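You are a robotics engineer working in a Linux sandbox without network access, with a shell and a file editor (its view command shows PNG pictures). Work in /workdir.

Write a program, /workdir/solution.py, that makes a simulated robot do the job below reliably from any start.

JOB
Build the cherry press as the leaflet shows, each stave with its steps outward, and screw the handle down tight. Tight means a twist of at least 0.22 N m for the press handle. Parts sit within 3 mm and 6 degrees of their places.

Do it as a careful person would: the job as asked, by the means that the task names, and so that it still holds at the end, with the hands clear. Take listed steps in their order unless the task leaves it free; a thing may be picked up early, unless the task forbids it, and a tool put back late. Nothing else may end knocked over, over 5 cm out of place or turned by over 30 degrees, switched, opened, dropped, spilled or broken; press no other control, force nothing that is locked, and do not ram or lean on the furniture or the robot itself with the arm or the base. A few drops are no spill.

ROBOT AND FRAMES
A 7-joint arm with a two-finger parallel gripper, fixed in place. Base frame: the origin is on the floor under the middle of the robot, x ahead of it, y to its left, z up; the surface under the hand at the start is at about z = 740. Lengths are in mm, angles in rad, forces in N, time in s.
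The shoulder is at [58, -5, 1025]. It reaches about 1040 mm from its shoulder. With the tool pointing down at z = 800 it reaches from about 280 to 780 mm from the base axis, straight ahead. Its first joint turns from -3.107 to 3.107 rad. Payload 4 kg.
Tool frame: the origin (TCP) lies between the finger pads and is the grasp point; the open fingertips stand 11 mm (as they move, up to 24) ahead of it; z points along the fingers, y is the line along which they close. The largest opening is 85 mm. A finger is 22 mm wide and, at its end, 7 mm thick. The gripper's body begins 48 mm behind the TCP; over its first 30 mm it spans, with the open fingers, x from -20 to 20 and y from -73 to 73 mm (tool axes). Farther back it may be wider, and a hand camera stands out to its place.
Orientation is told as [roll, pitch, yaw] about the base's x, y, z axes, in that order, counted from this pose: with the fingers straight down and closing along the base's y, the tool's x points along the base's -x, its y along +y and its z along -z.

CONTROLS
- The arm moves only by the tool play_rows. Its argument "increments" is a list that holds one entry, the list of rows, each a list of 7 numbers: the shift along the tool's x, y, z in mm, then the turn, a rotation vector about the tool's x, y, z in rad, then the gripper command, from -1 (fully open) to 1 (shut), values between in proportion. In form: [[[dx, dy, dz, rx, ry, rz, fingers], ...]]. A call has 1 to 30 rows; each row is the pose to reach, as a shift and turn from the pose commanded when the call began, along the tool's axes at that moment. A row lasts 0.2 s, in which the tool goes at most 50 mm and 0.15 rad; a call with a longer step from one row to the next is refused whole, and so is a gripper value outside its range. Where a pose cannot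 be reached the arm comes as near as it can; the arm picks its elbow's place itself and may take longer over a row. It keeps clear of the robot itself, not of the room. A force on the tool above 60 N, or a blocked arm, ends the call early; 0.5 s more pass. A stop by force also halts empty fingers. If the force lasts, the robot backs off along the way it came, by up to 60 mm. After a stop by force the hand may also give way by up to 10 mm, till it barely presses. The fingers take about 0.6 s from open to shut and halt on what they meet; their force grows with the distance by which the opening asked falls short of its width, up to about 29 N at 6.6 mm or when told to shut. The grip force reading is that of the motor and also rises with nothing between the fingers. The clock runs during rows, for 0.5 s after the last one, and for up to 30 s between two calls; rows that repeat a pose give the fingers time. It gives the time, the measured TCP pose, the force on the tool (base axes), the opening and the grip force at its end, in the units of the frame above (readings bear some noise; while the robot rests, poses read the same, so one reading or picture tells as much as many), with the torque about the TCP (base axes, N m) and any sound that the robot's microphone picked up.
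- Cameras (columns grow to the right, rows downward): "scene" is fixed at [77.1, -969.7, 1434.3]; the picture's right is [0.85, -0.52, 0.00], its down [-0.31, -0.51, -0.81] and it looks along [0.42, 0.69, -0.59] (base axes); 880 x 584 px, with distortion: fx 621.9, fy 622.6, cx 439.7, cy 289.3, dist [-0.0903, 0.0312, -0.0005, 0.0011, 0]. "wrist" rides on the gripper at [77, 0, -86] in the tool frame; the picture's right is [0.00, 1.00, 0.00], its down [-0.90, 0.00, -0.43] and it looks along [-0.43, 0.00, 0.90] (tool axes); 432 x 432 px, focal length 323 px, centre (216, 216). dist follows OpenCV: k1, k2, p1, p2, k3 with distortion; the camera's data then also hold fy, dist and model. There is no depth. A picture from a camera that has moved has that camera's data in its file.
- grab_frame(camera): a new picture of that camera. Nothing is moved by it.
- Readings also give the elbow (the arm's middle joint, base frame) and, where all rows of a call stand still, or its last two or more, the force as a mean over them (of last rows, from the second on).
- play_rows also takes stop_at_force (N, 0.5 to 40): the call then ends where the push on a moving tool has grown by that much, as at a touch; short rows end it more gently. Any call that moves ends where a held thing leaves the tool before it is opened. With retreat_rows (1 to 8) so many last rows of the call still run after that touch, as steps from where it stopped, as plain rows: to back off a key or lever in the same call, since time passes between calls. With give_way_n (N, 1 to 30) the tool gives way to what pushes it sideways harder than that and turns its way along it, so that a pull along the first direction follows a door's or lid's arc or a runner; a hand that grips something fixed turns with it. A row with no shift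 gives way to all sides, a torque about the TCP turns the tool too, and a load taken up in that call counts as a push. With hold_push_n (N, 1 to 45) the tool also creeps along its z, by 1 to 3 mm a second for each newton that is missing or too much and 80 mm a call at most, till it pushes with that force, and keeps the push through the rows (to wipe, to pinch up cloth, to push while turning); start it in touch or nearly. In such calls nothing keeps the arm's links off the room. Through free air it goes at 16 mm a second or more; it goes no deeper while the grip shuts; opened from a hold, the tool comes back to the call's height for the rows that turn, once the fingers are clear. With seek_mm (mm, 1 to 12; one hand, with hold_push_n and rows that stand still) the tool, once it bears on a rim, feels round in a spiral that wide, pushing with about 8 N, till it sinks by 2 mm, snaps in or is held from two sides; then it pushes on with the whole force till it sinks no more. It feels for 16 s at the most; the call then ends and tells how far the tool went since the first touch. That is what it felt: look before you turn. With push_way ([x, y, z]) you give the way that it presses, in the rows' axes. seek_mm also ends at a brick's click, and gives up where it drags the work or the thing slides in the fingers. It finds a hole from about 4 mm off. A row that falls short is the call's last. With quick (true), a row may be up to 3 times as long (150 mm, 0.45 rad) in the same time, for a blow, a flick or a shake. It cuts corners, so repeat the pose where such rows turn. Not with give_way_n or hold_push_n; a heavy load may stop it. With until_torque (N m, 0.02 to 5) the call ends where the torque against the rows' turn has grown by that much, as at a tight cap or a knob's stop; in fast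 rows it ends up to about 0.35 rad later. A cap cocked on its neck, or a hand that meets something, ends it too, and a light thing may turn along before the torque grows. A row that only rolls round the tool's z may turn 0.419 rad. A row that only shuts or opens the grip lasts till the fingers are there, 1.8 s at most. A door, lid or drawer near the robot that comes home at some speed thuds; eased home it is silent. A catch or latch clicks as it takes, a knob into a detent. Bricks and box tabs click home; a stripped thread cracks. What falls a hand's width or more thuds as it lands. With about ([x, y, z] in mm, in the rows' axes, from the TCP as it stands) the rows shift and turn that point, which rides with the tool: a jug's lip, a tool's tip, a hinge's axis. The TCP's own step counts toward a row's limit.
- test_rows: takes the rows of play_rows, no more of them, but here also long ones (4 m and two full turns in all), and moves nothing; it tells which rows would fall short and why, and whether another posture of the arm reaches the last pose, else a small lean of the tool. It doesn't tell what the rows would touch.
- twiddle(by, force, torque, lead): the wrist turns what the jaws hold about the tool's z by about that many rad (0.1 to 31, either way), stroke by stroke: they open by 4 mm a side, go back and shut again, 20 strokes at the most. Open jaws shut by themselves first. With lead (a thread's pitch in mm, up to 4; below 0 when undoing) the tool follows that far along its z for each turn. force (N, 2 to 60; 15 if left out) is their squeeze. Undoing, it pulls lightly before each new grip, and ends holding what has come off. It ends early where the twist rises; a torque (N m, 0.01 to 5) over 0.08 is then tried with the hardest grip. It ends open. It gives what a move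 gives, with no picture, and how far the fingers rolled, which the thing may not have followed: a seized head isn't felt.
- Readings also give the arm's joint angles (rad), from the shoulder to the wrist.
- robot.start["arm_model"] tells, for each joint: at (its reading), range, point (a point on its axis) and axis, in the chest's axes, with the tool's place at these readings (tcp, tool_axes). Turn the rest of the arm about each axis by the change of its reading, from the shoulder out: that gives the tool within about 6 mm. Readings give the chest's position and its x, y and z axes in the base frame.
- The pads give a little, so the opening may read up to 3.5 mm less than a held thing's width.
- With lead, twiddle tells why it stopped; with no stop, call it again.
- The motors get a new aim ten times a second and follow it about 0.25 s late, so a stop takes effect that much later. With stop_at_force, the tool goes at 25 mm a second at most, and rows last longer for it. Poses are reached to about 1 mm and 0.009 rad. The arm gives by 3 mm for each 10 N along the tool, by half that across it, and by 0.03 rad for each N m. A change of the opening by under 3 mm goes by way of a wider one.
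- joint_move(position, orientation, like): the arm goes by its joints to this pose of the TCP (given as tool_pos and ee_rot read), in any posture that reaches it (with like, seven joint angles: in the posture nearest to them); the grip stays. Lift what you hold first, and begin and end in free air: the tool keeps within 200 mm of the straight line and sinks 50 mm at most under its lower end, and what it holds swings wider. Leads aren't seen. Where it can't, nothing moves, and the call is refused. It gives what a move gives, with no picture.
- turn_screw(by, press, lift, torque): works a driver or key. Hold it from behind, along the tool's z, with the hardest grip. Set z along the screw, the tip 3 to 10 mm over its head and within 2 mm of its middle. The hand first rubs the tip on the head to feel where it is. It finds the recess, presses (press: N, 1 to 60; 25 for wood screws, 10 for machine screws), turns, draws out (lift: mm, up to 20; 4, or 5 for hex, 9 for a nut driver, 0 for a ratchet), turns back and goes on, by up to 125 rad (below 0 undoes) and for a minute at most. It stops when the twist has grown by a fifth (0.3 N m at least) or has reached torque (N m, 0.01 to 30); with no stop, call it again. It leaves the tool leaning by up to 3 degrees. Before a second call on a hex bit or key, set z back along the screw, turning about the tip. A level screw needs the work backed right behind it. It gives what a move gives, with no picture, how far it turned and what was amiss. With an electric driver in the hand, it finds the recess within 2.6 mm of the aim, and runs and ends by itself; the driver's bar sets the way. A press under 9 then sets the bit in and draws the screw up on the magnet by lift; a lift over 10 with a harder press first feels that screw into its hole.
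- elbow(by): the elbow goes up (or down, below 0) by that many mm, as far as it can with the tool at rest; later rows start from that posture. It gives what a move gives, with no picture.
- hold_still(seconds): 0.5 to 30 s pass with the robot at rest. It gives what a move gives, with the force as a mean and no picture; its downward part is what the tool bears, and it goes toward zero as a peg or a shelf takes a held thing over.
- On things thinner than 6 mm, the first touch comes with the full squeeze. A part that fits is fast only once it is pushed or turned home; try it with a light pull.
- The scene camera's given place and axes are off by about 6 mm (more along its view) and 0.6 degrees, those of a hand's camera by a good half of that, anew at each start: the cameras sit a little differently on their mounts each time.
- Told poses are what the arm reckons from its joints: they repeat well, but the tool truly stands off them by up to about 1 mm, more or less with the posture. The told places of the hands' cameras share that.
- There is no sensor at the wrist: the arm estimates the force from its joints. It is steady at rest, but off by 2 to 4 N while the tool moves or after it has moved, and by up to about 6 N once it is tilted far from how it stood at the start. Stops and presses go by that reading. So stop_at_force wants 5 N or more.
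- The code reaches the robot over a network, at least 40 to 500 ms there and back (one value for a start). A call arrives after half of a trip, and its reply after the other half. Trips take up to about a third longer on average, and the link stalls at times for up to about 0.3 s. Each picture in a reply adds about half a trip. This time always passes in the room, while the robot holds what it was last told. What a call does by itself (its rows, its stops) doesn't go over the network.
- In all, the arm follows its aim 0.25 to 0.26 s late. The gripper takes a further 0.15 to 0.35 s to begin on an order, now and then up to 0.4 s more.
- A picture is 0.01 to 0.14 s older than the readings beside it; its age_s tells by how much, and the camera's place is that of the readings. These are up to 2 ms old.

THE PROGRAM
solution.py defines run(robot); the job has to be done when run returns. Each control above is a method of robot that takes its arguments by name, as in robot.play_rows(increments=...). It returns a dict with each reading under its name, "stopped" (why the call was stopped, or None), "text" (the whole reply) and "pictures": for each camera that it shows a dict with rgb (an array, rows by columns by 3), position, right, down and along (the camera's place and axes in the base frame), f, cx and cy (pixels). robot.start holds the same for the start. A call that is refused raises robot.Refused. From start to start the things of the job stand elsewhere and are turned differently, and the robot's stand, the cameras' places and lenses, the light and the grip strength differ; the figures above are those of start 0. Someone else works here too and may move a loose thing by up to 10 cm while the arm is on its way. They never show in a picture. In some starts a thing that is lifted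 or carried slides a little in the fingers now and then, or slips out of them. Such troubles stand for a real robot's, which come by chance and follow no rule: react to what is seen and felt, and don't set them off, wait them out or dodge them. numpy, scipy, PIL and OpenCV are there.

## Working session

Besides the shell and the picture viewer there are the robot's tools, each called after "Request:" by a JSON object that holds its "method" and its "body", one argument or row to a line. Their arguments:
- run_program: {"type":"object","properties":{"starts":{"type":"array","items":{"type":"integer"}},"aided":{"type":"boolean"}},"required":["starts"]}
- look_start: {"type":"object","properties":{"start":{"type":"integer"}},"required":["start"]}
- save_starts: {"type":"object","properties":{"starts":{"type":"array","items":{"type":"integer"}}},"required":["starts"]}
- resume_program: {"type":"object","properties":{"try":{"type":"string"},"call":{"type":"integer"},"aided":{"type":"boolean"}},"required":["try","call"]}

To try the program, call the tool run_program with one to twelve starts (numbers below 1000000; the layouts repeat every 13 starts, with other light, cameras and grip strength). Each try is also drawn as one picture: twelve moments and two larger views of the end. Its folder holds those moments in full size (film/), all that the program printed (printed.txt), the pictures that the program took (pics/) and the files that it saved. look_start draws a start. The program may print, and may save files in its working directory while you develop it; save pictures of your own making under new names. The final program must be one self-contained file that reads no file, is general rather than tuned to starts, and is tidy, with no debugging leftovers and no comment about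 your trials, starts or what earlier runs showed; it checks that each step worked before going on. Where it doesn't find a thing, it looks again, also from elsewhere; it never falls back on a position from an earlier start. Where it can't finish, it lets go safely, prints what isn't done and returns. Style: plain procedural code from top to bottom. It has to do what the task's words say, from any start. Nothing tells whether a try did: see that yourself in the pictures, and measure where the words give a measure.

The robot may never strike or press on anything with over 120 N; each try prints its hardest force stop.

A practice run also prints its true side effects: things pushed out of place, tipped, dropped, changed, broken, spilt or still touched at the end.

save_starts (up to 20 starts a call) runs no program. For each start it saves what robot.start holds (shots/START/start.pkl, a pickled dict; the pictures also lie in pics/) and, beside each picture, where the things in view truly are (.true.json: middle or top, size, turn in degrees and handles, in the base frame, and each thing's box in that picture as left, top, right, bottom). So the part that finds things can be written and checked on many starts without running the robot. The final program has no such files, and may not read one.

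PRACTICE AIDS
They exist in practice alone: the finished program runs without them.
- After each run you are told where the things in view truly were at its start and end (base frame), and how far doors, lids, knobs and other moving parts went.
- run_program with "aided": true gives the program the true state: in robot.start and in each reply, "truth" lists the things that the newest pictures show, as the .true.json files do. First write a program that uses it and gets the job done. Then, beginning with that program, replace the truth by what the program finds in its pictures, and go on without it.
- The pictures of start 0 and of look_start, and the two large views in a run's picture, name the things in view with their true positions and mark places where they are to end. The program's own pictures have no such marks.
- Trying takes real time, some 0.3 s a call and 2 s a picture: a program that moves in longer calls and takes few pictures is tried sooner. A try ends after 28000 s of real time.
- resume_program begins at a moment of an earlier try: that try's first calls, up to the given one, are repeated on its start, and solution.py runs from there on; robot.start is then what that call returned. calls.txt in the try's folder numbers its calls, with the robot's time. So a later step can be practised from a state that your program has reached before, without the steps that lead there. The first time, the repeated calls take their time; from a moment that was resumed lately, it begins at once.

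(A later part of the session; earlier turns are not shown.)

```bash
cd /workdir && cat src/50_paths.py src/60_finding.py
```

```text
# ---------------------------------------------------------------- keeping clear

def cloud_without(*left_out):
    """Points on everything that stands on the table, but for some things."""
    skins = [apply(item["pose"], skin_of(item["kind"])) for item in things_without(*left_out)]
    return np.vstack([S["clutter"]] + skins)


def things_without(*left_out):
    return [item for item in S["things"] if all(item is not other for other in left_out)]


def gap_to(model, local, far):
    """Least distance of a model from points in its own axes; no more than far."""
    near = local[np.all((local > model["hull"].min(0) - far) & (local < model["hull"].max(0) + far), 1)]
    return min(far, distance_to(model, near).min()) if len(near) else far


def lowest(model, T):
    """Height of a model's lowest point over the table."""
    return (model["hull"] @ T[2, :3]).min() + T[2, 3] - TABLE


def hand_gap(T, opening, cloud, far=25.0):
    local = apply(inverse(T), cloud)
    local[:, 1] = np.abs(local[:, 1])
    return gap_to(hand_model(round(opening)), local, far)


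def hand_height(T, opening):
    model = hand_model(round(opening))
    return min(lowest(model, T), lowest(model, T @ np.diag([1, -1, 1, 1])))


def arm_gap(q, cloud):
    """Least distance of the forearm from the table and from what stands high on it."""
    _, elbow, wrist = pose_for(q)
    high = cloud[cloud[:, 2] > min(elbow[2], wrist[2]) - 90] - wrist
    share = np.clip(high @ (elbow - wrist) / S["links"][1] ** 2, 0, 1)
    return min(length(high - share[:, None] * (elbow - wrist)).min(initial=999), wrist[2] - TABLE) - 65


def clearance(q, cloud):
    """Least distance of the arm, the hand and what it holds from everything else, up to 25 mm."""
    T = pose_for(q)[0]
    gaps = [hand_gap(T, S["opening"], cloud), hand_height(T, S["opening"]), arm_gap(q, cloud)]
    if S["held"]:
        model, pose = S["held"]["model"], T @ S["in hand"]
        gaps += [gap_to(model, apply(inverse(pose), cloud), 25.0), lowest(model, pose)]
    return min(gaps)


def inside_table(points):
    """How far points are inside the table's outline."""
    return -(np.asarray(points)[..., :2] @ S["outline"][:, :2].T + S["outline"][:, 2]).max(-1)


def raised(q, height):
    """A posture that holds the tool so much higher, drawn in or pushed out as far as that takes."""
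    T = pose_for(q)[0]
    for inward in (0, 40, 80, -60, 130, 200, -120, 280):
        higher = joints_for(shift(-inward * np.cos(q[0]), -inward * np.sin(q[0]), height) @ T, 0.04)
        if higher is not None and np.abs(higher - q).max() < 1.8:
            return higher
    return q - [0, height / 600, 0, 0, 0, 0]


def chain(corners):
    """Close postures along straight lines between some."""
    legs = [np.linspace(a, b, int(np.abs(b - a) @ [35, 35, 28, 16, 18, 8] / 1.5) + 2)[1:]
            for a, b in zip(corners, corners[1:])]
    return np.vstack([corners[0]] + legs)


def route_cost(postures):
    """Short routes are best, and those that carry a part low, over the table and not over the press."""
    tools = [pose_for(q)[0] for q in postures[::3]]
    cost = float(len(postures))
    if S["held"]:
        places = np.array([apply(T @ S["in hand"], S["held"]["model"]["middle"]) for T in tools])
        cost += 20 * np.sum(inside_table(places) < 40) + np.sum(places[:, 2] - TABLE) / 150
        cost += 8 * np.sum(length(places[:, :2] - S["pan"]["pose"][:2, 3]) < 120)
    return cost


def route_is_clear(postures, cloud):
    ends = [min(20, 0.8 * clearance(q, cloud) - 1, clearance(q, cloud) - 1) for q in postures[[0, -1]]]
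    for k in sorted(range(len(postures)), key=lambda k: k % 5):
        needed = min(ends[0] if k < 6 else 20, ends[1] if k >= len(postures) - 6 else 20)
        if clearance(postures[k], cloud) < needed:
            return False
    return True


def find_route(start, goal):
    cloud = cloud_without()
    heights = (0, 50, 110, 190, 290)
    ups = [[raised(start, h)] if h else [] for h in heights]
    downs = [[raised(goal, h)] if h else [] for h in heights]
    routes = [[start, *up, *down, goal] for up in ups for down in downs]
    if S["held"]:
        for up, down in zip(ups[:4], downs[:4]):
            a, b = (up or [start])[0], (down or [goal])[0]
            for outward, height in ((0, 0), (90, 0), (0, 60)):
                half = pose_for((a + b) / 2)[0]
                half[:3, 3] = (pose_for(a)[0][:3, 3] + pose_for(b)[0][:3, 3]) / 2
                middle = joints_for(shift(*outward * unit(half[:2, 3]), height) @ half)
                if middle is not None:
                    routes.append([start, *up, middle, *down, goal])
    for postures in sorted(map(chain, routes), key=route_cost):
        if route_is_clear(postures, cloud):
            return postures
    return None


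def swing_to(T, q):
    """Goes to a pose by the joints, with the elbow up."""
    angles = Rotation.from_matrix((T @ DOWN)[:3, :3]).as_euler("xyz")
    try:
        note(S["robot"].joint_move(position=T[:3, 3].tolist(), orientation=angles.tolist(),
                                   like=np.insert(q, 2, 0).tolist()))
    except S["robot"].Refused:
        return False
    return not S["reply"]["stopped"] and difference(S["tool"], T)[0] < 6


def posture_now():
    q = joints_for(S["tool"], 0.5)
    if q is None:
        return joints_now()
    return joints_now() + wrap(q - joints_now())


def travel(T):
    """Takes the tool to a pose by a clear route. Tells whether it got there."""
    goal = joints_for(T, 0.05)
    postures = None if goal is None else find_route(posture_now(), goal)
    if postures is None:
        return False
    arrived = play(paced([pose_for(q)[0] for q in postures], 0.8 if S["held"] else 1.0))
    if not S["reply"]["stopped"] and abs(S["reply"]["joint angles"][2]) > 0.35 and joints_for(S["tool"]) is not None:
        swing_to(S["tool"], posture_now())
    return arrived


# ---------------------------------------------------------------- choosing views

def share_in_sight(points, eye, others):
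    return np.mean(trace(others, eye, points - eye)[0] > 0.98)


def look_at(points, distance, slant, earlier=(), ignore=(), twist=0.0):
    """Takes a picture of some points from about that distance and that slant, unlike the earlier views.

    With twist, the hand is also to be turned unlike in those. Gives None where no view is to be had.
    """
    points = np.atleast_2d(points)
    target, here, options = points.mean(0), posture_now(), []
    old_ways = [unit(camera_of(view)[:3, 3] - target) for view in earlier]
    others = [item for item in things_without(*ignore) if apply(item["pose"], item["model"]["hull"])[:, 2].max() > 795]
    to_tool = turn(x=-0.08) @ inverse(S["mount"])
    for lean, side in [(0, 0)] + list(itertools.product((14, 27, 40, 52), range(0, 360, 30))):
        way = turn(-lean * DEG * np.sin(side * DEG), lean * DEG * np.cos(side * DEG))
        cost = abs(lean - slant) / 22 + sum(6 * max(0, 1 - length(way[:3, 2] - old) / 0.6) for old in old_ways)
        cost += 8 * (1 - share_in_sight(points, target + distance * way[:3, 2], others))
        for extra, roll in itertools.product((0, 50, 110, 200), range(0, 360, 30)):
            T = shift(*target) @ way @ shift(z=distance + extra) @ turn(z=roll * DEG) @ DOWN @ to_tool
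            q = joints_for(T)
            if q is not None:
                alike = sum(max(0, 1 - difference(T, view["pose"])[1] / 1.5) for view in earlier) if twist else 0
                options.append((cost + extra / 45 + strain(q) + 0.5 * length(q - here) + twist * alike, T, q))
    cloud, tries = cloud_without(), 0
    for _, T, q in sorted(options, key=lambda option: option[0]):
        if clearance(q, cloud) >= 25 and hand_height(T, S["opening"]) > 60:
            if travel(T):
                return snapshot()
            tries += 1
            if tries == 3:
                break
    return None


# ---------------------------------------------------------------- finding things

# For each kind: its colour, and the ways it can rest on the table, the usual one first.
UPRIGHT, OVER, ON_SIDE = np.eye(4), turn(x=PI), turn(x=PI / 2)
STEPS_UP = frame((0, 1, 0), (0, 0, 1), (1, 0, 0))
COLOUR = {"pan": "red", "rack": "pale", "plunger": "oak", "wide hoop": "black", "narrow hoop": "rim",
          "handle": "red", "block": "walnut", "stave": "oak", "collar": "brass"}
RESTS = {"stave": [STEPS_UP, turn(y=0.09) @ OVER @ STEPS_UP, ON_SIDE @ STEPS_UP, inverse(ON_SIDE) @ STEPS_UP],
         "plunger": [UPRIGHT, turn(y=PI / 2 + 0.31), OVER], "handle": [UPRIGHT, ON_SIDE, OVER],
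         "block": [UPRIGHT, ON_SIDE, turn(y=PI / 2)], "collar": [UPRIGHT, ON_SIDE]}
GOOD = dict.fromkeys(COLOUR, 0.74) | {"narrow hoop": 0.62, "wide hoop": 0.68}  # share of edges in a sure fit
KIT = ["plunger", "wide hoop", "narrow hoop", "handle"] + ["block"] * 2 + ["stave"] * 8 + ["collar"]


def ramp(value, low, high):
    return np.clip((value - low) / (high - low), 0, 1)


def colour_map(view, name):
    """1 where a picture shows this colour, 0 elsewhere."""
    if "maps" not in view:
        r, g, b = np.moveaxis(cv2.GaussianBlur(view["rgb"], (0, 0), 0.8) + 3, -1, 0)
        warm, yellow, light = r / g, g / b, view["tones"][..., 0]
        around = cv2.medianBlur(np.clip(light, 0, 255).astype(np.uint8), 15) + 8.0
        green = ramp(warm, 0.97, 0.93) * ramp(yellow, 1.06, 1.12) * ramp(yellow, 1.6, 1.5) * ramp(g, 235, 220)
        maps = dict(green=green, red=ramp(warm, 1.4, 1.7) * ramp(yellow, 1.5, 1.3) * ramp(r - g, 30, 45),
                    oak=ramp(warm, 1.12, 1.22) * ramp(warm, 2.0, 1.8) * ramp(yellow, 1.2, 1.35),
                    walnut=ramp(warm, 1.06, 1.14) * ramp(r - g, 55, 42) * ramp(yellow, 1.5, 1.35) * ramp(g, 130, 110),
                    pale=ramp(warm, 0.94, 0.98) * ramp(warm, 1.2, 1.13) * ramp(yellow, 1.25, 1.17) * ramp(g, 90, 120),
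                    black=ramp(light / around, 0.85, 0.7) * ramp(warm, 1.2, 1.1),
                    brass=(1 - green) * ramp(warm, 1.42, 1.3) * np.maximum(ramp(yellow, 1.35, 1.6), ramp(g, 185, 205)),
                    rim=ramp(np.abs(light + 8 - around) / around, 0.03, 0.12) * ramp(warm, 1.2, 1.1))
        view["maps"] = {key: (value * 255).astype(np.uint8) for key, value in maps.items()}
    return view["maps"][name].astype(np.float32) / 255


@functools.cache
def patches_of(kind):
    """Convex sets of points that together cover a part."""
    model = model_of(kind)
    if not kind.endswith("hoop"):
        return model["corners"]
    ring = np.vstack(SHAPES[kind]()[0][1])
    return model["corners"][1:] + [ring[np.abs(wrap(heading(ring.T) - k * PI / 16)) < 0.1] for k in range(32)]


def cover(view, items, grow=0):
    """The pixels of a view that these things take up."""
    mask = np.zeros(view["rgb"].shape[:2], np.uint8)
    for item in items:
        for patch in item["model"]["corners"] if item["kind"] == "hand" else patches_of(item["kind"]):
            pixels, seen = project(view, apply(item["pose"], patch))
            if seen.any() or item["kind"] in ("hand", "rack"):
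                corners = cv2.convexHull((np.clip(pixels, -4000, 4000) * 8).astype(np.int32))
                cv2.fillConvexPoly(mask, corners, 1, shift=3)
    return cv2.dilate(mask, np.ones((2 * grow + 1,) * 2, np.uint8)) > 0


def grid_over(centre, half, step, height=0.0):
    """A square of points over the table; its rows run along x."""
    ticks = np.arange(-round(half / step), round(half / step) + 1) * step
    return np.stack(np.broadcast_arrays(ticks + centre[0], ticks[:, None] + centre[1], TABLE + height), -1)


def laid(kind, rest, place, yaw, lift=0.0):
    """The pose of a part that rests on the table in some way, with its middle over a place."""
    model = model_of(kind)
    T = shift(place[0], place[1], TABLE) @ turn(z=yaw) @ rest @ shift(*-model["middle"])
    return shift(z=lift - lowest(model, T)) @ T


@functools.cache
def stencil(kind, rest, yaw):
    """A part's section at a telling height, plus inside and minus just outside, and that height."""
    model = model_of(kind)
    T = laid(kind, RESTS.get(kind, [UPRIGHT])[rest], (0, 0), yaw)
    height = {("pan", 0): 60, ("rack", 0): 17, ("plunger", 0): 14, ("handle", 0): 24, ("handle", 2): 8,
              ("plunger", 2): 95, ("plunger", 1): 28}.get((kind, rest), apply(T, model["middle"])[2] - TABLE)
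    grid = grid_over((0, 0), length(apply(T, model["hull"])[:, :2]).max() + 8, 2, 5 if kind == "stave" else height)
    depth = distance_to(model, apply(inverse(T), grid.reshape(-1, 3))).reshape(grid.shape[:2])
    inside = ndimage.binary_fill_holes(ndimage.binary_closing(depth < 1, iterations=6)) if kind == "pan" else depth < 1
    outside = ndimage.binary_dilation(inside, iterations=4) & ~ndimage.binary_dilation(inside)
    return (inside / inside.sum() - (0.5 if kind == "stave" else 0.9) * outside / outside.sum()).astype(np.float32), height


def likely_places(kind, rest, views, centre, half, known, count):
    """The places and turns at which a part's colour best fits its outline, leaving out the known things."""
    shape, height = stencil(kind, rest, 0.0)
    grid = grid_over(centre, half + len(shape), 2, height)
    total, looks = np.zeros((2, *grid.shape[:2]), np.float32)
    for view in views:
        camera = inverse(camera_of(view))
        lens = np.array([[view["focal"][0], 0, view["centre"][0]], [0, view["focal"][1], view["centre"][1]], [0, 0, 1]])
        warp = lens @ np.c_[2 * camera[:3, :2], apply(camera, grid[0, 0])]
        weight = np.where(cover(view, known, 2), 0.1, 1).astype(np.float32) * ~cover(view, fingers_in(view), 6)
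        shown = np.dstack([colour_map(view, COLOUR[kind]) * np.where(weight == 1, 1, 0.3 * weight), weight])
        shown = cv2.warpPerspective(shown, warp, grid.shape[:2], flags=cv2.INTER_LINEAR | cv2.WARP_INVERSE_MAP)
        shown *= (grid @ camera[2, :3] + camera[2, 3] > 0)[..., None]
        total, looks = total + shown[..., 0], looks + shown[..., 1]
    share = total / (looks + 0.05)
    allowed = (inside_table(grid) > -5) & (np.abs(grid[..., :2] - centre[:2]).max(-1) <= half)
    span = 360 if kind == "pan" or (kind, rest) in (("plunger", 1), ("handle", 1)) else 180
    yaws = [0.0] if kind in ("plunger", "collar") and rest != 1 else np.arange(0, span, 7.5) * DEG
    scores = np.array([cv2.filter2D(share, -1, stencil(kind, rest, yaw)[0]) * allowed for yaw in yaws])
    best, turns, places = scores.max(0), scores.argmax(0), []
    while len(places) < count and best.max() > max(0.2, 0.6 * scores.max()):
        cell = np.unravel_index(best.argmax(), best.shape)
        places.append((grid[cell], yaws[turns[cell]]))
        best[length(grid - grid[cell]) < 30] = 0
    return places


def views_of(point, views, count):
    """The views that show a point best."""
    def worth(view):
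        pixel, seen = project(view, point)
        hidden = not seen or cover(view, fingers_in(view), 15)[int(pixel[1]), int(pixel[0])]
        return length(camera_of(view)[:3, 3] - point) + 4 * max(0, np.abs(pixel - 216).max() - 160) + 1000 * hidden
    return [view for view in sorted(views, key=worth)[:count] if project(view, point)[1]]


def judge(item, views, others):
    """Notes how well a thing's pose explains the views: a merit for comparing poses, and shares from 0 to 1."""
    seen, due = support(item, views, others)
    good = bad = area = 0.0
    near = [other for other in others if other is not item and length(middle_of(other) - middle_of(item)) < 250]
    for view in views:
        mask = cover(view, [item]) & ~cover(view, near + fingers_in(view))
        good += colour_map(view, COLOUR[item["kind"]])[mask].sum()
        bad += 0 if item["kind"] in SHINY else colour_map(view, "green")[mask].sum()
        area += mask.sum()
    item.update(merit=1.6 * seen - 0.6 * due + (good - 2 * bad) / 60, edges=seen / (due + 5), colour=good / (area + 50))
    return item


def stave_guesses(place, yaw):
    """Flat or on edge, either way round, level or propped up at one end."""
    slopes = [(0, 0), (0, 16), (0.24, 0), (-0.24, 0)]
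    return [laid("stave", turn(y=pitch) @ rest, place, yaw + flip, lift)
            for k, rest in enumerate(RESTS["stave"]) for pitch, lift in slopes[:4 if k < 2 else 1] for flip in (0, PI)]


def best_fit(kind, guesses, views, others, firmness):
    """Fits a part from several first guesses and gives the best outcome."""
    near = [other for other in others if length(middle_of(other)[:2] - guesses[0][:2, 3]) < other["model"]["radius"] + 150]
    items = [thing(kind, T) for T in guesses]
    coarse = max(5.0, 2400 / length(camera_of(views[0])[:3, 3] - middle_of(items[0])))
    for spans, keep in (((coarse, 0.6 * coarse), 5), ((4, 2.5), 1)):
        for item in items:
            fit([item], views, spans, firmness, near)
        items = sorted((judge(item, views, near) for item in items), key=lambda item: -item["merit"])[:keep]
    if kind == "stave":
        for axis in np.eye(3):
            items.append(thing(kind, items[0]["pose"] @ about((0, 7, 53.5), turn(*axis * PI))))
            fit(items[-1:], views, (0.8 * coarse, 4, 2.5), firmness, near)
            judge(items[-1], views, near)
    return max(items, key=lambda item: item["merit"])


def bed_down(item, views, others):
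    """Gives a freely fitted part its exact resting pose where it is close to one."""
    kind, T = item["kind"], item["pose"]
    for rest in RESTS.get(kind, [UPRIGHT]):
        spin = T @ inverse(rest)
        if tilt_of(spin) < 6 * DEG:
            flat = thing(kind, laid(kind, rest, middle_of(item), heading(spin[:, 0])))
            if abs(middle_of(flat)[2] - middle_of(item)[2]) < 3:
                fit([flat], views, (3, 2), FLAT, others)
                if judge(flat, views, others)["edges"] > item["edges"] - 0.03:
                    item.update(flat)
    return item


def find(kind, views, centre, half, known):
    """Looks for one more part of a kind within a square on the table."""
    found = []
    for k, rest in enumerate(RESTS.get(kind, [UPRIGHT])):
        if kind == "stave" and k % 2:
            continue
        for place, yaw in likely_places(kind, k, views, centre, half, known, 3):
            best = views_of(place, views, 3)
            if len(best) < 2:
                continue
            if kind == "stave":
                item = best_fit(kind, stave_guesses(place, yaw), best, known, FREE)
            else:
                flips = [np.eye(4), OVER] if kind == "handle" else [np.eye(4)]
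                item = best_fit(kind, [laid(kind, flip @ rest, place, yaw) for flip in flips], best, known, FLAT)
                if item["edges"] < GOOD[kind] and kind not in ("pan", "rack"):
                    propped = [laid(kind, rest, place, yaw, lift) for lift in (0, 9, 18)]
                    item = max(item, best_fit(kind, propped, best, known, FREE), key=lambda each: each["merit"])
            if item["edges"] > (0.2 if kind == "pan" else 0.42) and item["colour"] > 0.3:
                found.append(bed_down(item, best, known))
                if item["edges"] > GOOD[kind]:
                    return item
    return max(found, key=lambda item: item["edges"], default=None)


def table_points(views):
    """Points where the views show the table top."""
    grid = grid_over((0, 0), 1500, 10)
    for view in views:
        if "votes" not in view:
            pixels, seen = project(view, grid)
            votes = np.where((colour_map(view, "green") > 0.9) & (view["rgb"][..., 1] > 70), 3, -2)
            view["votes"] = seen * sample((votes * ~cover(view, fingers_in(view), 6)).astype(np.float32), pixels)
    green = ndimage.binary_opening(sum(view["votes"] for view in views) > 0, iterations=2)
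    labels, count = ndimage.label(ndimage.binary_dilation(green, iterations=6))
    return grid[green & (labels == 1 + np.argmax(ndimage.sum(green, labels, np.arange(1, count + 2))))][:, :2]


def map_table(views):
    corners = cv2.boxPoints(cv2.minAreaRect(table_points(views).astype(np.float32))).astype(float)
    S["outline"], S["table middle"] = ConvexHull(corners).equations, corners.mean(0)
    S["table half"] = np.abs(corners - corners.mean(0)).max()


def map_clutter(views):
    """Points on the tall things that are not part of the kit, and on fences behind and beside the table."""
    grid = grid_over(S["table middle"], S["table half"] + 260, 10, 4)
    free, strange = np.zeros((2, *grid.shape[:2]), bool)
    greens = [cv2.erode(colour_map(view, "green"), np.ones((3, 3))) for view in views]
    for view, green in zip(views, greens):
        pixels, seen = project(view, grid)
        free |= seen & (sample(green, pixels) > 0.9)
        strange |= seen & (sample(cover(view, S["things"] + fingers_in(view), 4).astype(np.float32), pixels) == 0)
    kit = np.vstack([apply(item["pose"], skin_of(item["kind"]))[::5, :2] for item in S["things"]])
    strange &= cKDTree(kit).query(grid[..., :2], distance_upper_bound=15)[0] > 14
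    labels = ndimage.label(ndimage.binary_opening(strange & ~free & (inside_table(grid) > 25), np.ones((4, 4))))[0]
    columns = grid[labels > 0][:, None] + np.arange(0, 300, 10)[:, None] * [0, 0, 1]
    solid = np.ones(columns.shape[:2], bool)
    for view, green in zip(views, greens if len(columns) else []):
        pixels, seen = project(view, columns)
        solid &= ~(seen & (sample(green, pixels) > 0.9))
    block = np.zeros((*labels.shape, solid.shape[1]), bool)
    block[labels > 0] = np.logical_and.accumulate(solid, 1)
    block &= np.isin(labels, labels[block[..., 7]])[..., None]
    row, column, level = np.nonzero(block & ~ndimage.binary_erosion(block, border_value=1))
    beyond = grid[::2, ::2, :2] @ S["outline"][:, :2].T + S["outline"][:, 2]
    front = S["outline"][:, 2].argmax()
    margin = np.where(S["outline"][:, :2] @ S["outline"][front, :2] < -0.5, 0, 220)
    beyond = np.delete(beyond - margin, front, -1).max(-1) + 999 * (beyond[..., front] > 0)
    fence = grid[::2, ::2][np.abs(beyond - 10) < 10][:, None] + np.arange(0, 500, 25)[:, None] * [0, 0, 1]
    points = np.vstack([grid[row, column] + 10 * level[:, None] * [0, 0, 1], fence.reshape(-1, 3)])
    S["clutter"] = points[length(points - S["shoulder"]) < 1150]


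def survey_pose(bearing, far):
    radius, lean = (690, 0.68) if far else (400, 0.42)
    return shift(*S["shoulder"][:2]) @ turn(z=bearing) @ shift(radius, 0, 1075) @ turn(y=PI - lean) @ turn(z=PI)


def survey(offset=0.0):
    """A picture of the scene camera, then pictures from high over all of the table that the arm can reach."""
    views, visited = [scene_view()], set()
    while True:
        ground = table_points(views) - S["shoulder"][:2]
        wanted = []
        for step, far in itertools.product(range(-7, 8), (False, True)):
            spot = (830 if far else 470) * turn(z=step * 0.34 + offset)[:2, 0]
            if (step, far) not in visited and (step == 0 or np.sum(length(ground - spot) < 130) > 40):
                wanted.append((step, far))
        if not wanted:
            return views
        step, far = min(wanted, key=lambda stop: (stop[0], stop[1] == stop[0] % 2))
        visited.add((step, far))
        if travel(survey_pose(step * 0.34 + offset, far)):
            views.append(snapshot())
```

```bash
cd /workdir && cat src/65_knowing.py src/70_grasps.py; cat dev/mk.sh dev/lib.py dev/t_survey.py dev/det.py
```

```text
# ---------------------------------------------------------------- keeping track of the table

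def begin(robot):
    S.clear()
    S.update(robot=robot, mount=TOLD_MOUNT, fingers=-1.0, held=None, things=[], clutter=np.zeros((0, 3)))
    S["scene mount"] = np.eye(4)
    note(robot.start)
    learn_arm(robot.start)
    glide(shift(z=max(5, 1120 - S["tool"][2, 3])) @ S["tool"])
    for height in (45, 0, 100):
        T = shift(z=height) @ survey_pose(heading(S["tool"][:2, 3] - S["shoulder"][:2]), False)
        if swing_to(T, joints_for(T)):
            break


def built():
    return [item for item in S["things"] if "seat" in item]


def loose(kind=None):
    return [item for item in S["things"] if "seat" not in item and item["kind"] in ([kind] if kind else KIT)]


def forget(item):
    S["things"] = things_without(item)


def landmarks(item):
    """A few points spread over a thing."""
    skin = skin_of(item["kind"])
    points = apply(item["pose"], skin[::len(skin) // 25])
    return points - points.mean(0) + middle_of(item)


def calibrate(views):
    """Finds the hand camera's true mount from views of the pan with the hand turned every way."""
    ring = apply(S["pan"]["pose"], cylinder(70, 60, 80, 8))
    close = []
    for slant in (27, 27, 14, 40, 27):
        view = look_at(ring, 270, slant, close, [S["pan"]], twist=6)
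        close += [view] if view else []
    sure = [item for item in S["things"] if item["edges"] > 0.7 and abs(lowest(item["model"], item["pose"])) < 0.2]
    sure = [S["pan"]] + [item for item in sure if item["kind"] in ("rack", "wide hoop", "block", "plunger")]
    fit(sure, close + views, (5, 3, 2, 2), FLAT, S["things"], "mount")


def take_stock(offset=0.0):
    """Surveys the table and finds all that is not built in yet. Tells whether the pan and rack were found."""
    set_fingers(85)
    scene, *views = survey(offset)
    first = "rack" not in S
    if first:
        map_table([scene] + views)
        S["things"] = []
        for kind in ("pan", "rack"):
            item = find(kind, views, S["table middle"], S["table half"], S["things"])
            if item is None:
                return False
            S[kind] = item
            S["things"].append(item)
            fit(S["things"], views, (8, 6, 4, 3, 2), calibrate="mount")
            judge(item, views, S["things"])
    S["things"] = things_without(*loose())
    missing = list(KIT)
    for item in built():
        missing.remove(item["kind"])
    for kind in missing:
        item = find(kind, views, S["table middle"], S["table half"], S["things"])
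        S["things"] += [item] if item else []
    if first:
        fit(S["things"], [scene], (12, 8, 5, 3), FIXED, calibrate="scene mount")
    map_clutter([scene] + views)
    if first:
        calibrate(views)
    return True


def inspect(item):
    """Looks closely at a loose part and those around it. Gives the part as it is now, or None if it is gone."""
    kind, place, views = item["kind"], middle_of(item), []
    for slant in (20, 35, 35):
        view = look_at(landmarks(item), 140 + 1.3 * item["model"]["radius"], slant, views, [item])
        views += [view] if view else []
        if len(views) < 2:
            continue
        others = things_without(item)
        fresh = bed_down(best_fit(kind, [item["pose"]], views, others, FREE), views, others)
        if fresh["edges"] < GOOD[kind]:
            again = find(kind, views, place, 130, others)
            fresh = again if again and again["edges"] > fresh["edges"] else fresh
        if fresh["edges"] < 0.42 or fresh["colour"] < 0.3:
            forget(item)
            return None
        moved = length(middle_of(fresh) - middle_of(item))
        item.update(fresh)
        if fresh["edges"] >= GOOD[kind] and moved < 25:
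            break
    if len(views) >= 2:
        review_neighbours(item, views)
    return item


def review_neighbours(item, views):
    """Brings the places of the loose parts that these views show up to date."""
    for other in loose():
        shown = [view for view in views if project(view, landmarks(other))[1].all()]
        if other is item or len(shown) < 2 or support(other, shown, S["things"])[1] < 60:
            continue
        rest = things_without(other)
        fresh = best_fit(other["kind"], [other["pose"]], shown, rest, FREE)
        if fresh["edges"] < 0.5:
            fresh = find(other["kind"], views, middle_of(other), 130, rest)
        if fresh and fresh["edges"] > 0.6:
            other.update(bed_down(fresh, shown, rest))


# ---------------------------------------------------------------- choosing grasps

def grip(name, axes, width, face, spots):
    """A way to hold a part: the pads close along y of these axes on a face (x0, x1, z0, z1), around one of the spots."""
    x, z = np.meshgrid(np.arange(face[0] + 0.5, face[1]), np.arange(face[2] + 0.5, face[3]))
    return dict(name=name, axes=axes, width=width, spots=spots, face=np.c_[x.ravel(), 0 * x.ravel(), z.ravel()],
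                full=min(face[1] - face[0], 12) * min(face[3] - face[2], 14))


@functools.cache
def grips_of(kind):
    around = [turn(z=angle * DEG) for angle in range(0, 180, 15)]
    if kind == "stave":
        return [grip("width", turn(z=PI / 2), 34, (0, 11.5, 11, 90), [(6, 66), (6, 54), (6, 42), (6, 26), (5, 84)]),
                grip("top", shift(y=5), 10, (-14, 14, 76, 103), [(0, 95), (-3, 95), (3, 95)]),
                grip("middle", shift(y=7), 14, (-14, 14, 31, 76), [(0, 62), (0, 50)])]
    if kind.endswith("hoop"):
        r = 66.5 if kind == "wide hoop" else 62.5
        return ([grip("lug", turn(z=angle), 6.8, (r, r + 24, 0, 16), [(r + 14, 8), (r + 16.5, 8), (r + 19, 8)])
                 for angle in (0, PI)]
                + [grip("wall", turn(z=angle * DEG) @ shift(y=r - 2), 4.5, (-6, 6, 0, 16), [(0, 8)])
                   for angle in range(0, 360, 30)])
    if kind == "plunger":
        return [grip("stem", axes, 38, (-2, 2, 20, 100), [(0, 86), (0, 60)]) for axes in around]
    if kind == "block":
        return [grip("width", UPRIGHT, 36, (-42, 42, 0, 16), [(0, 8), (-20, 8), (20, 8)]),
                grip("faces", shift(z=8) @ ON_SIDE, 16, (-42, 42, -18, 18), [(0, 0), (-25, 0), (25, 0)])]
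    if kind == "collar":
        return ([grip("rim", axes, 34, (-2, 2, 0, 12), [(0, 6)]) for axes in around]
                + [grip("faces", shift(z=6) @ ON_SIDE, 12, (-14, 14, -14, 14), [(0, 0)])])
    bar = [shift(z=24.3) @ turn(x=angle * DEG) for angle in range(0, 180, 15)]
    return ([grip("hub", UPRIGHT, 30, (-2, 2, 0, 32), [(0, 17)])]
            + [grip("askew", turn(z=angle * DEG), 30, (-2, 2, 0, 32), [(0, 17)]) for angle in (-25, 25)]
            + [grip("bar", axes, 9.6, (-47, 47, -2, 2), [(-31, 0), (31, 0)]) for axes in bar])


def grasps_of(item):
    """All the ways in which the arm could reach a part's grips over the bare table, with a cost for each."""
    grasps = []
    for way in grips_of(item["kind"]):
        axes = item["pose"] @ way["axes"]
        across, tip, face = axes[:3, 1], fingertip(way["width"]), apply(axes, way["face"])
        if abs(across[2]) > 0.72:
            continue
        down = unit(across * across[2] - [0, 0, 1])
        for side, (rank, (x, z)), lean in itertools.product((1, -1), enumerate(way["spots"]), range(-60, 61, 10)):
            T = frame(np.cross(side * across, down), side * across, down, apply(axes, (x, 0, z)))
            T = T @ turn(y=lean * DEG) @ shift(z=8 - tip)
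            T = shift(*down * max(0, 2 - hand_height(T, way["width"])) / down[2]) @ T
            q = joints_for(T)
            if q is None:
                continue
            local = apply(inverse(T), face)
            bearing = np.sum((np.abs(local[:, 0]) < 11) & (local[:, 2] < tip) & (local[:, 2] > tip - 37)) / way["full"]
            if bearing > 0.3:
                cost = 3 * max(0, 0.9 - bearing) + 0.25 * rank + strain(q) + (lean / 60) ** 4 + 2 * abs(across[2])
                grasps.append(dict(way=way, tool=T, hold=inverse(T) @ item["pose"], cost=cost))
    return grasps


def way_out(T, opening, cloud, room):
    """A clear direction in which the open hand can leave a pose, and come to it."""
    up, back = np.array([0, 0, 1.0]), -T[:3, 2]
    for way in (unit(up + back), back, up):
        poses = [shift(*way * far) @ T for far in (60, 45, 32, 20, 10)]
        if all(joints_for(P) is not None and hand_gap(P, opening, cloud, 5) >= room for P in poses):
            return way
    return None


def hand_fits(T, width, cloud, own, widest):
    """An opening and a way out that keep the hand clear of everything around a grip, or None."""
    if hand_gap(T, width, own, 5) < -1.2 or arm_gap(joints_for(T), cloud) < 10:
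        return None
    near = cloud[length(cloud - T[:3, 3]) < 400]
    if hand_gap(T, width, near, 5) < 1.5:
        return None
    for spare, room in ((widest, 3), (min(widest, 13), 2.5), (8, 1.5), (5.5, 0.8)):
        if hand_gap(T, width + spare, near, 5) >= room and hand_height(T, width + spare) > 1:
            way = way_out(T, width + spare, np.vstack([near, own]), min(room, 1.5))
            if way is not None:
                return dict(opening=width + spare, way=way, cost=0 if room > 2 else 3 / room)
    return None


def lift_path(item, T, cloud):
    """Shifts that take a part up from where it lies, first drawing it out from under the pan if need be."""
    away = np.r_[unit((middle_of(item) - S["pan"]["pose"][:3, 3])[:2]), 0]
    inward = np.r_[unit((S["shoulder"] - T[:3, 3])[:2]), 0]
    up = np.array([0, 0, 1.0])
    near = cloud[length(cloud - T[:3, 3]) < 400]
    paths = [[45 * up], [20 * up, 45 * up + 15 * inward]]
    paths += [[h * up, h * up + far * away, 50 * up + far * away] for far in (25, 50) for h in (21, 5)]
    for path in paths:
        steps = np.vstack([np.linspace(a, b, 5)[1:] for a, b in zip([0 * up] + path, path)])
        if all(joints_for(shift(*d) @ T) is not None and hand_gap(shift(*d) @ T, 30, near, 5) > 0
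               and gap_to(item["model"], apply(inverse(shift(*d) @ item["pose"]), near), 5) > (-2.5 if d[2] < 22 else 0)
               for d in steps):
            return path
    return None


def check_grasp(item, grasp, cloud):
    """Tells whether a grasp can be made among the other things, and notes how."""
    if "entry" not in grasp:
        own = apply(item["pose"], skin_of(item["kind"]))
        grasp["entry"] = hand_fits(grasp["tool"], grasp["way"]["width"], cloud, own, 20)
        grasp["lift"] = grasp["entry"] and lift_path(item, grasp["tool"], cloud)
    return bool(grasp["lift"])


def goal(pose, drop, rule=None, fixture=None):
    """A place for a part: it is let down by drop into its pose; rule prices the ways of holding it."""
    return dict(pose=pose, drop=drop, rule=rule, fixture=fixture)


def delivery_cost(way, hold, target):
    """The cost of bringing a part that is held like this to a goal, or None where that is out of reach."""
    T = target["pose"] @ inverse(hold)
    lean = np.arccos(np.clip(-T[2, 2], -1, 1))
    cost = target["rule"](way, hold, lean) if target["rule"] else 0.0
    if cost is None or lean > 78 * DEG:
        return None
    postures = [joints_for(T), joints_for(shift(z=target["drop"] + 25) @ T)]
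    if any(q is None for q in postures):
        return None
    return cost + sum(map(strain, postures))


def check_delivery(kind, way, hold, target, cloud):
    """How the hand gets away again after bringing a part to a goal, or None where it has no room."""
    T = target["pose"] @ inverse(hold)
    if hand_height(T, way["width"]) < 0.5:
        return None
    if any(hand_gap(shift(z=z) @ T, way["width"], cloud, 5) < 1.5 for z in np.arange(8, target["drop"] + 25, 12)):
        return None
    return hand_fits(T, way["width"], cloud, apply(target["pose"], skin_of(kind)), 14)


def plan_move(item, goals, cloud, grasps=None, limit=99.0):
    """The cheapest grasp and goal that take a part from where it is to one of the goals in one go."""
    pairs = []
    for grasp in grasps_of(item) if grasps is None else grasps:
        for target in goals:
            cost = delivery_cost(grasp["way"], grasp["hold"], target)
            if cost is not None:
                swing = joints_for(target["pose"] @ inverse(grasp["hold"])) - joints_for(grasp["tool"])
                pairs.append((grasp["cost"] + cost + 0.15 * length(swing), grasp, target))
    best, checks = dict(cost=limit), 0
    for cost, grasp, target in sorted(pairs, key=lambda pair: pair[0]):
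        if cost >= best["cost"] or checks > 200:
            break
        if check_grasp(item, grasp, cloud) and cost + grasp["entry"]["cost"] < best["cost"]:
            checks += 1
            leave = check_delivery(item["kind"], grasp["way"], grasp["hold"], target, cloud)
            if leave and cost + grasp["entry"]["cost"] + leave["cost"] < best["cost"]:
                best = dict(cost=cost + grasp["entry"]["cost"] + leave["cost"], grasp=grasp, goal=target, leave=leave)
    return best if "grasp" in best else None


# ---------------------------------------------------------------- where the parts belong

STAVE_FOOT = 51.0  # height of a seated stave's tip over the table


def rule_for_rack(way, hold, lean):
    """Best held with the hand half way over and the tenon in the camera's sight."""
    return ((lean - 45 * DEG) / (22 * DEG)) ** 2 + (1.5 if hold[0, 2] > 0 else 0)


def rule_for_socket(way, hold, lean):
    """By the top, with the hand leaning aside from the spindle."""
    if way["name"] != "top" or lean > 42 * DEG:
        return None
    return ((lean - 22 * DEG) / (15 * DEG)) ** 2 + (1.5 if hold[0, 2] > 0 else 0)


def rule_for_hoop(way, hold, lean):
    """By a lug, with the camera outside."""
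    if way["name"] != "lug" or hold[0, 3] > 0 or lean > 45 * DEG:
        return None
    return ((lean - 20 * DEG) / (20 * DEG)) ** 2


def rule_for_spindle(way, hold, lean):
    return (lean / (25 * DEG)) ** 2 if lean < 42 * DEG else None


def rule_for_handle(way, hold, lean):
    return 0.0 if way["name"] == "hub" and lean < 5 * DEG else None


def rack_goals():
    rack = S["rack"]
    return [goal(rack["pose"] @ shift(x, y, 7) @ turn(z=angle) @ shift(y=-9), 11, rule_for_rack, rack)
            for x, y in RACK_SLOTS for angle in (0, PI)]


def press_goals(kind):
    """Where the next part of a kind belongs, by the leaflet."""
    pan, done = S["pan"], [item["seat"] for item in built() if item["kind"] == kind]
    if kind == "stave":
        seats = [turn(z=k * PI / 4) @ shift(0, BASKET, STAVE_FOOT) for k in range(len(done) // 4, 8, 2)]
        return [goal(pan["pose"] @ seat, 11, rule_for_socket, pan) for seat in seats
                if all(difference(seat, other)[0] > 15 for other in done)]
    if kind.endswith("hoop"):
        height = STAVE_FOOT + (31 if kind == "wide hoop" else 76)
        return [goal(pan["pose"] @ shift(z=height) @ turn(z=angle), STAVE_FOOT + 107 - height, rule_for_hoop, pan)
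                for angle in (0, PI)]
    height = {"plunger": 52, "block": 152 + 16 * len(done), "collar": 184, "handle": 196}[kind]
    angles = (90 * len(done), 90 * len(done) + 180) if kind == "block" else range(0, 360, 30)
    rule = rule_for_handle if kind == "handle" else rule_for_spindle
    return [goal(pan["pose"] @ shift(z=height) @ turn(z=angle * DEG), SPINDLE_TOP - height, rule, pan) for angle in angles]

#!/bin/bash
# usage: mk.sh [dev tail files...]  -> solution.py
cd /workdir; cat src/*.py "$@" > solution.py; python3 -c "import ast;ast.parse(open('solution.py').read())"
import glob,time,json,os,sys
exec(open('/workdir/dev/util.py').read())
for _f in sorted(glob.glob('/workdir/src/*.py')): exec(compile(open(_f).read(),_f,'exec'))
S['mount']=TOLD_MOUNT.copy()
exec(open('/workdir/dev/draw.py').read())
S['scene mount']=np.eye(4)
import pickle,time
RAW=[]
_mv=make_view
def make_view(p,opening=None):
    RAW.append((p,opening)); return _mv(p,opening)
_tr=travel
def travel(T):
    ok=_tr(T); print(ok,S['reply']['clock'],S['reply']['joint angles'],np.round(difference(S['tool'],T),3)); return ok
def run(robot):
    t=time.time()
    begin(robot); print(S['reply']['joint angles'])
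    v=survey()
    pickle.dump(RAW,open('raw.pkl','wb'))
    print(len(v),time.time()-t)
exec(open('/workdir/dev/lib.py').read())
d=sys.argv[1];n=int(d.split('start')[1].strip('/'))%13
truth=json.load(open(f'shots/{n}/pics/000_scene.true.json'))['things']
learn_arm(pickle.load(open(f'shots/{n}/start.pkl','rb')))
V=[make_view(*x) for x in pickle.load(open(d+'/raw.pkl','rb'))]
t=time.time();map_table(V);print(S['outline']);S['things']=[]
for k in ['pan','rack']+KIT:
    it=find(k,V[1:],S['table middle'],S['table half'],S['things'])
    if it: S['things'].append(it)
    if k in('pan','rack'): fit(S['things'],V[1:],(8,6,4,3,2),calibrate='mount');print((inverse(TOLD_MOUNT)@S['mount'])[:3,3])
    print(versus(it,truth) if it else (k,None),'%.1f'%(time.time()-t))
fit(S['things'],V[:1],(12,8,5,3),FIXED,calibrate='scene mount');print(S['scene mount'][:3,3],rotation_vector(S['scene mount'])/DEG)
map_clutter(V);print(len(S['clutter']),time.time()-t)
im=draw(V[0],S['things'],crop=False,sc=1.4)
for p in project(V[0],S['clutter'])[0]: cv2.circle(im,(int(p[0]*1.4),int(p[1]*1.4)),0,(255,255,0))
mont([im],1,'v/a.png')
```

```bash
cd /workdir && cat dev/util.py dev/draw.py; cat shots/0/pics/000_scene.true.json | head -c 2500; ls runs/006_start13; cat runs/006_start13/calls.txt | head -20
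```

```text
import numpy as np,cv2,pickle
np.set_printoptions(precision=2,suppress=True,linewidth=170)
def mont(ims,cols,path,scale=1,labels=None):
    out=[]
    for i,m in enumerate(ims):
        m=np.ascontiguousarray(m)
        if m.ndim==2: m=np.dstack([m]*3)
        if scale!=1: m=cv2.resize(m,None,fx=scale,fy=scale,interpolation=cv2.INTER_CUBIC if scale>1 else cv2.INTER_AREA)
        m=m.copy()
        cv2.putText(m,str(labels[i] if labels else i),(4,16),0,.55,(255,255,0),1,cv2.LINE_AA); out.append(m)
    h=max(m.shape[0] for m in out);w=max(m.shape[1] for m in out)
    out=[np.pad(m,((0,h-m.shape[0]),(0,w-m.shape[1]),(0,0))) for m in out]
    while len(out)%cols: out.append(out[0]*0)
    cv2.imwrite(path,np.vstack([np.hstack(out[i:i+cols]) for i in range(0,len(out),cols)])[:,:,::-1])
def draw(view,items,others=(),sc=3,crop=True,span=2.5,size=None):
    ms=[]
    for it in items:
        e=visible_edges(it,view,list(items)+[o for o in others if all(o is not i for i in items)])
        if e is not None: ms.append(match_edges(it,view,e,span))
    im=np.clip(view['rgb']*1.2,0,255).astype(np.uint8);o=np.zeros(2,int)
    if ms and crop:
        p=np.vstack([m['pixels'] for m in ms]);o=np.maximum(p.min(0)-12,0).astype(int);e=(p.max(0)+12).astype(int);im=im[o[1]:e[1],o[0]:e[0]]
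    if size: sc=size/max(im.shape[:2])
    im=cv2.resize(im,None,fx=sc,fy=sc,interpolation=cv2.INTER_CUBIC)
    for m in ms:
        for p,d,f in zip(m['pixels'],m['miss'],m['found']):
            q=((p-o+.5)*sc-.5)*16
            cv2.circle(im,(int(q[0]),int(q[1])),14,(0,255,255) if f>.5 and abs(d)<1 else (255,0,255),-1,cv2.LINE_AA,4)
    return im
NAMES={'cherry press pan':'pan','oak stave':'stave','wide hoop':'wide hoop','narrow hoop':'narrow hoop','pressing plunger':'plunger','spacer block':'block','thrust collar':'collar','press handle':'handle'}
def versus(it,truth):
    c=[t for t in truth if NAMES.get(t['name'])==it['kind']]
    s='%-6s e%.2f c%.2f'%(it['kind'][:6],it.get('edges',0),it.get('colour',0))
    if not c: return s+' at %s'%middle_of(it).round()
    t=min(c,key=lambda t:length(t['centre']-middle_of(it)));d=middle_of(it)-t['centre']
    per=360 if it['kind'] in('stave','pan') else 1e-3 if it['kind'] in('plunger','collar') else 180
    return s+' (%d,%d) d[%.1f %.1f %.1f] yaw %.1f tilt %.1f/%d up%.1f'%(*t['centre'][:2],*d,(heading(it['pose'][:,0])/DEG-t['yaw']+per/2)%per-per/2,tilt_of(it['pose'])/DEG,t['tilt'],it['pose'][2,1])
{"time_s": 0.0, "things": [{"name": "cherry press pan", "centre": [592.0, -177.0, 844.0], "size": [188.0, 216.0, 208.0], "yaw": 87.0, "tilt": 0, "foot_top_z": [740.0, 948.0], "box": [393, 184, 511, 322]}, {"name": "oak stave", "centre": [455.0, 108.0, 747.0], "size": [34.0, 18.0, 107.0], "yaw": 154.0, "tilt": 95, "foot_top_z": [732.0, 762.0], "box": [319, 216, 338, 248]}, {"name": "oak stave", "centre": [771.0, -98.0, 749.0], "size": [34.0, 18.0, 107.0], "yaw": 105.0, "tilt": 90, "foot_top_z": [740.0, 758.0], "box": [490, 223, 531, 244]}, {"name": "oak stave", "centre": [783.0, 82.0, 749.0], "size": [34.0, 18.0, 107.0], "yaw": 43.0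, "tilt": 90, "foot_top_z": [740.0, 758.0], "box": [443, 189, 491, 207]}, {"name": "oak stave", "centre": [485.0, 33.0, 749.0], "size": [34.0, 18.0, 107.0], "yaw": 13.0, "tilt": 90, "foot_top_z": [740.0, 758.0], "box": [337, 231, 380, 261]}, {"name": "oak stave", "centre": [466.0, 166.0, 763.0], "size": [34.0, 18.0, 107.0], "yaw": -16.0, "tilt": 70, "foot_top_z": [736.0, 790.0], "box": [313, 206, 333, 222]}, {"name": "oak stave", "centre": [665.0, 247.0, 749.0], "size": [34.0, 18.0, 107.0], "yaw": -113.0, "tilt": 90, "foot_top_z": [740.0, 758.0], "box": [365, 175, 410, 189]}, {"name": "oak stave", "centre": [830.0, 86.0, 757.0], "size": [34.0, 18.0, 107.0], "yaw": -59.0, "tilt": 79, "foot_top_z": [738.0, 776.0], "box": [466, 180, 497, 199]}, {"name": "oak stave", "centre": [423.0, -117.0, 749.0], "size": [34.0, 18.0, 107.0], "yaw": -93.0, "tilt": 90, "foot_top_z": [740.0, 758.0], "box": [331, 277, 390, 309]}, {"name": "wide hoop", "centre": [433.0, -476.0, 748.0], "size": [182.0, 133.0, 16.0], "yaw": 70.0, "tilt": 0, "foot_top_z": [740.0, 756.0], "box": [429, 370, 522, 471]}, {"name": "narrow hoop", "centre": [645.0, -380.0, 748.0], "size": [174.0, 125.0, 16.0], "yaw": -90.0, "tilt": 0, "foot_top_z": [740.0, 756.0], "box": [511, 300, 586, 364]}, {"name": "pressing plunger", "centre": [724.0, -582.0, 790.0], "size": [92.0, 90.0, 100.0], "yaw": -76.0, "tilt": 0, "foot_top_z": [740.0, 840.0], "box": [641, 332, 705, 412]}, {"name": "spacer block", "centre": [387.0, 131.0, 748.0], "size": [84.0, 36.0, 16.0], "yaw": 178.0, "tilt": 0, "foot_top_z": [740.0, 756.0], "box": [272, 224, 317, 249]}, {"name": "spacer block", "centre": [492.0, 317.0, 748.0], "size": [84.0, 36.0, 16.0], "yaw": -156.0, "tilt": 0, "foot_top_z": [740.0, 756.0], "box": [290, 177, 326, 201]}, {"name": "thrust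 collar", "centre": [411.0, -260.0, 746.0], "size": [34.0, calls.txt
film
film.png
pics
printed.txt
raw.pkl
solution.py
1 1.7 s play_rows
2 10.2 s joint_move
3 10.3 s grab_frame
4 13.6 s play_rows
5 16.0 s joint_move
6 16.1 s grab_frame
7 18.6 s play_rows
8 18.6 s grab_frame
9 20.9 s play_rows
10 21.1 s grab_frame
11 23.6 s play_rows
12 23.7 s grab_frame
13 25.6 s play_rows
14 25.7 s grab_frame
15 28.2 s play_rows
16 28.3 s grab_frame
17 30.6 s play_rows
18 30.7 s grab_frame
19 33.4 s play_rows
20 33.5 s grab_frame
```

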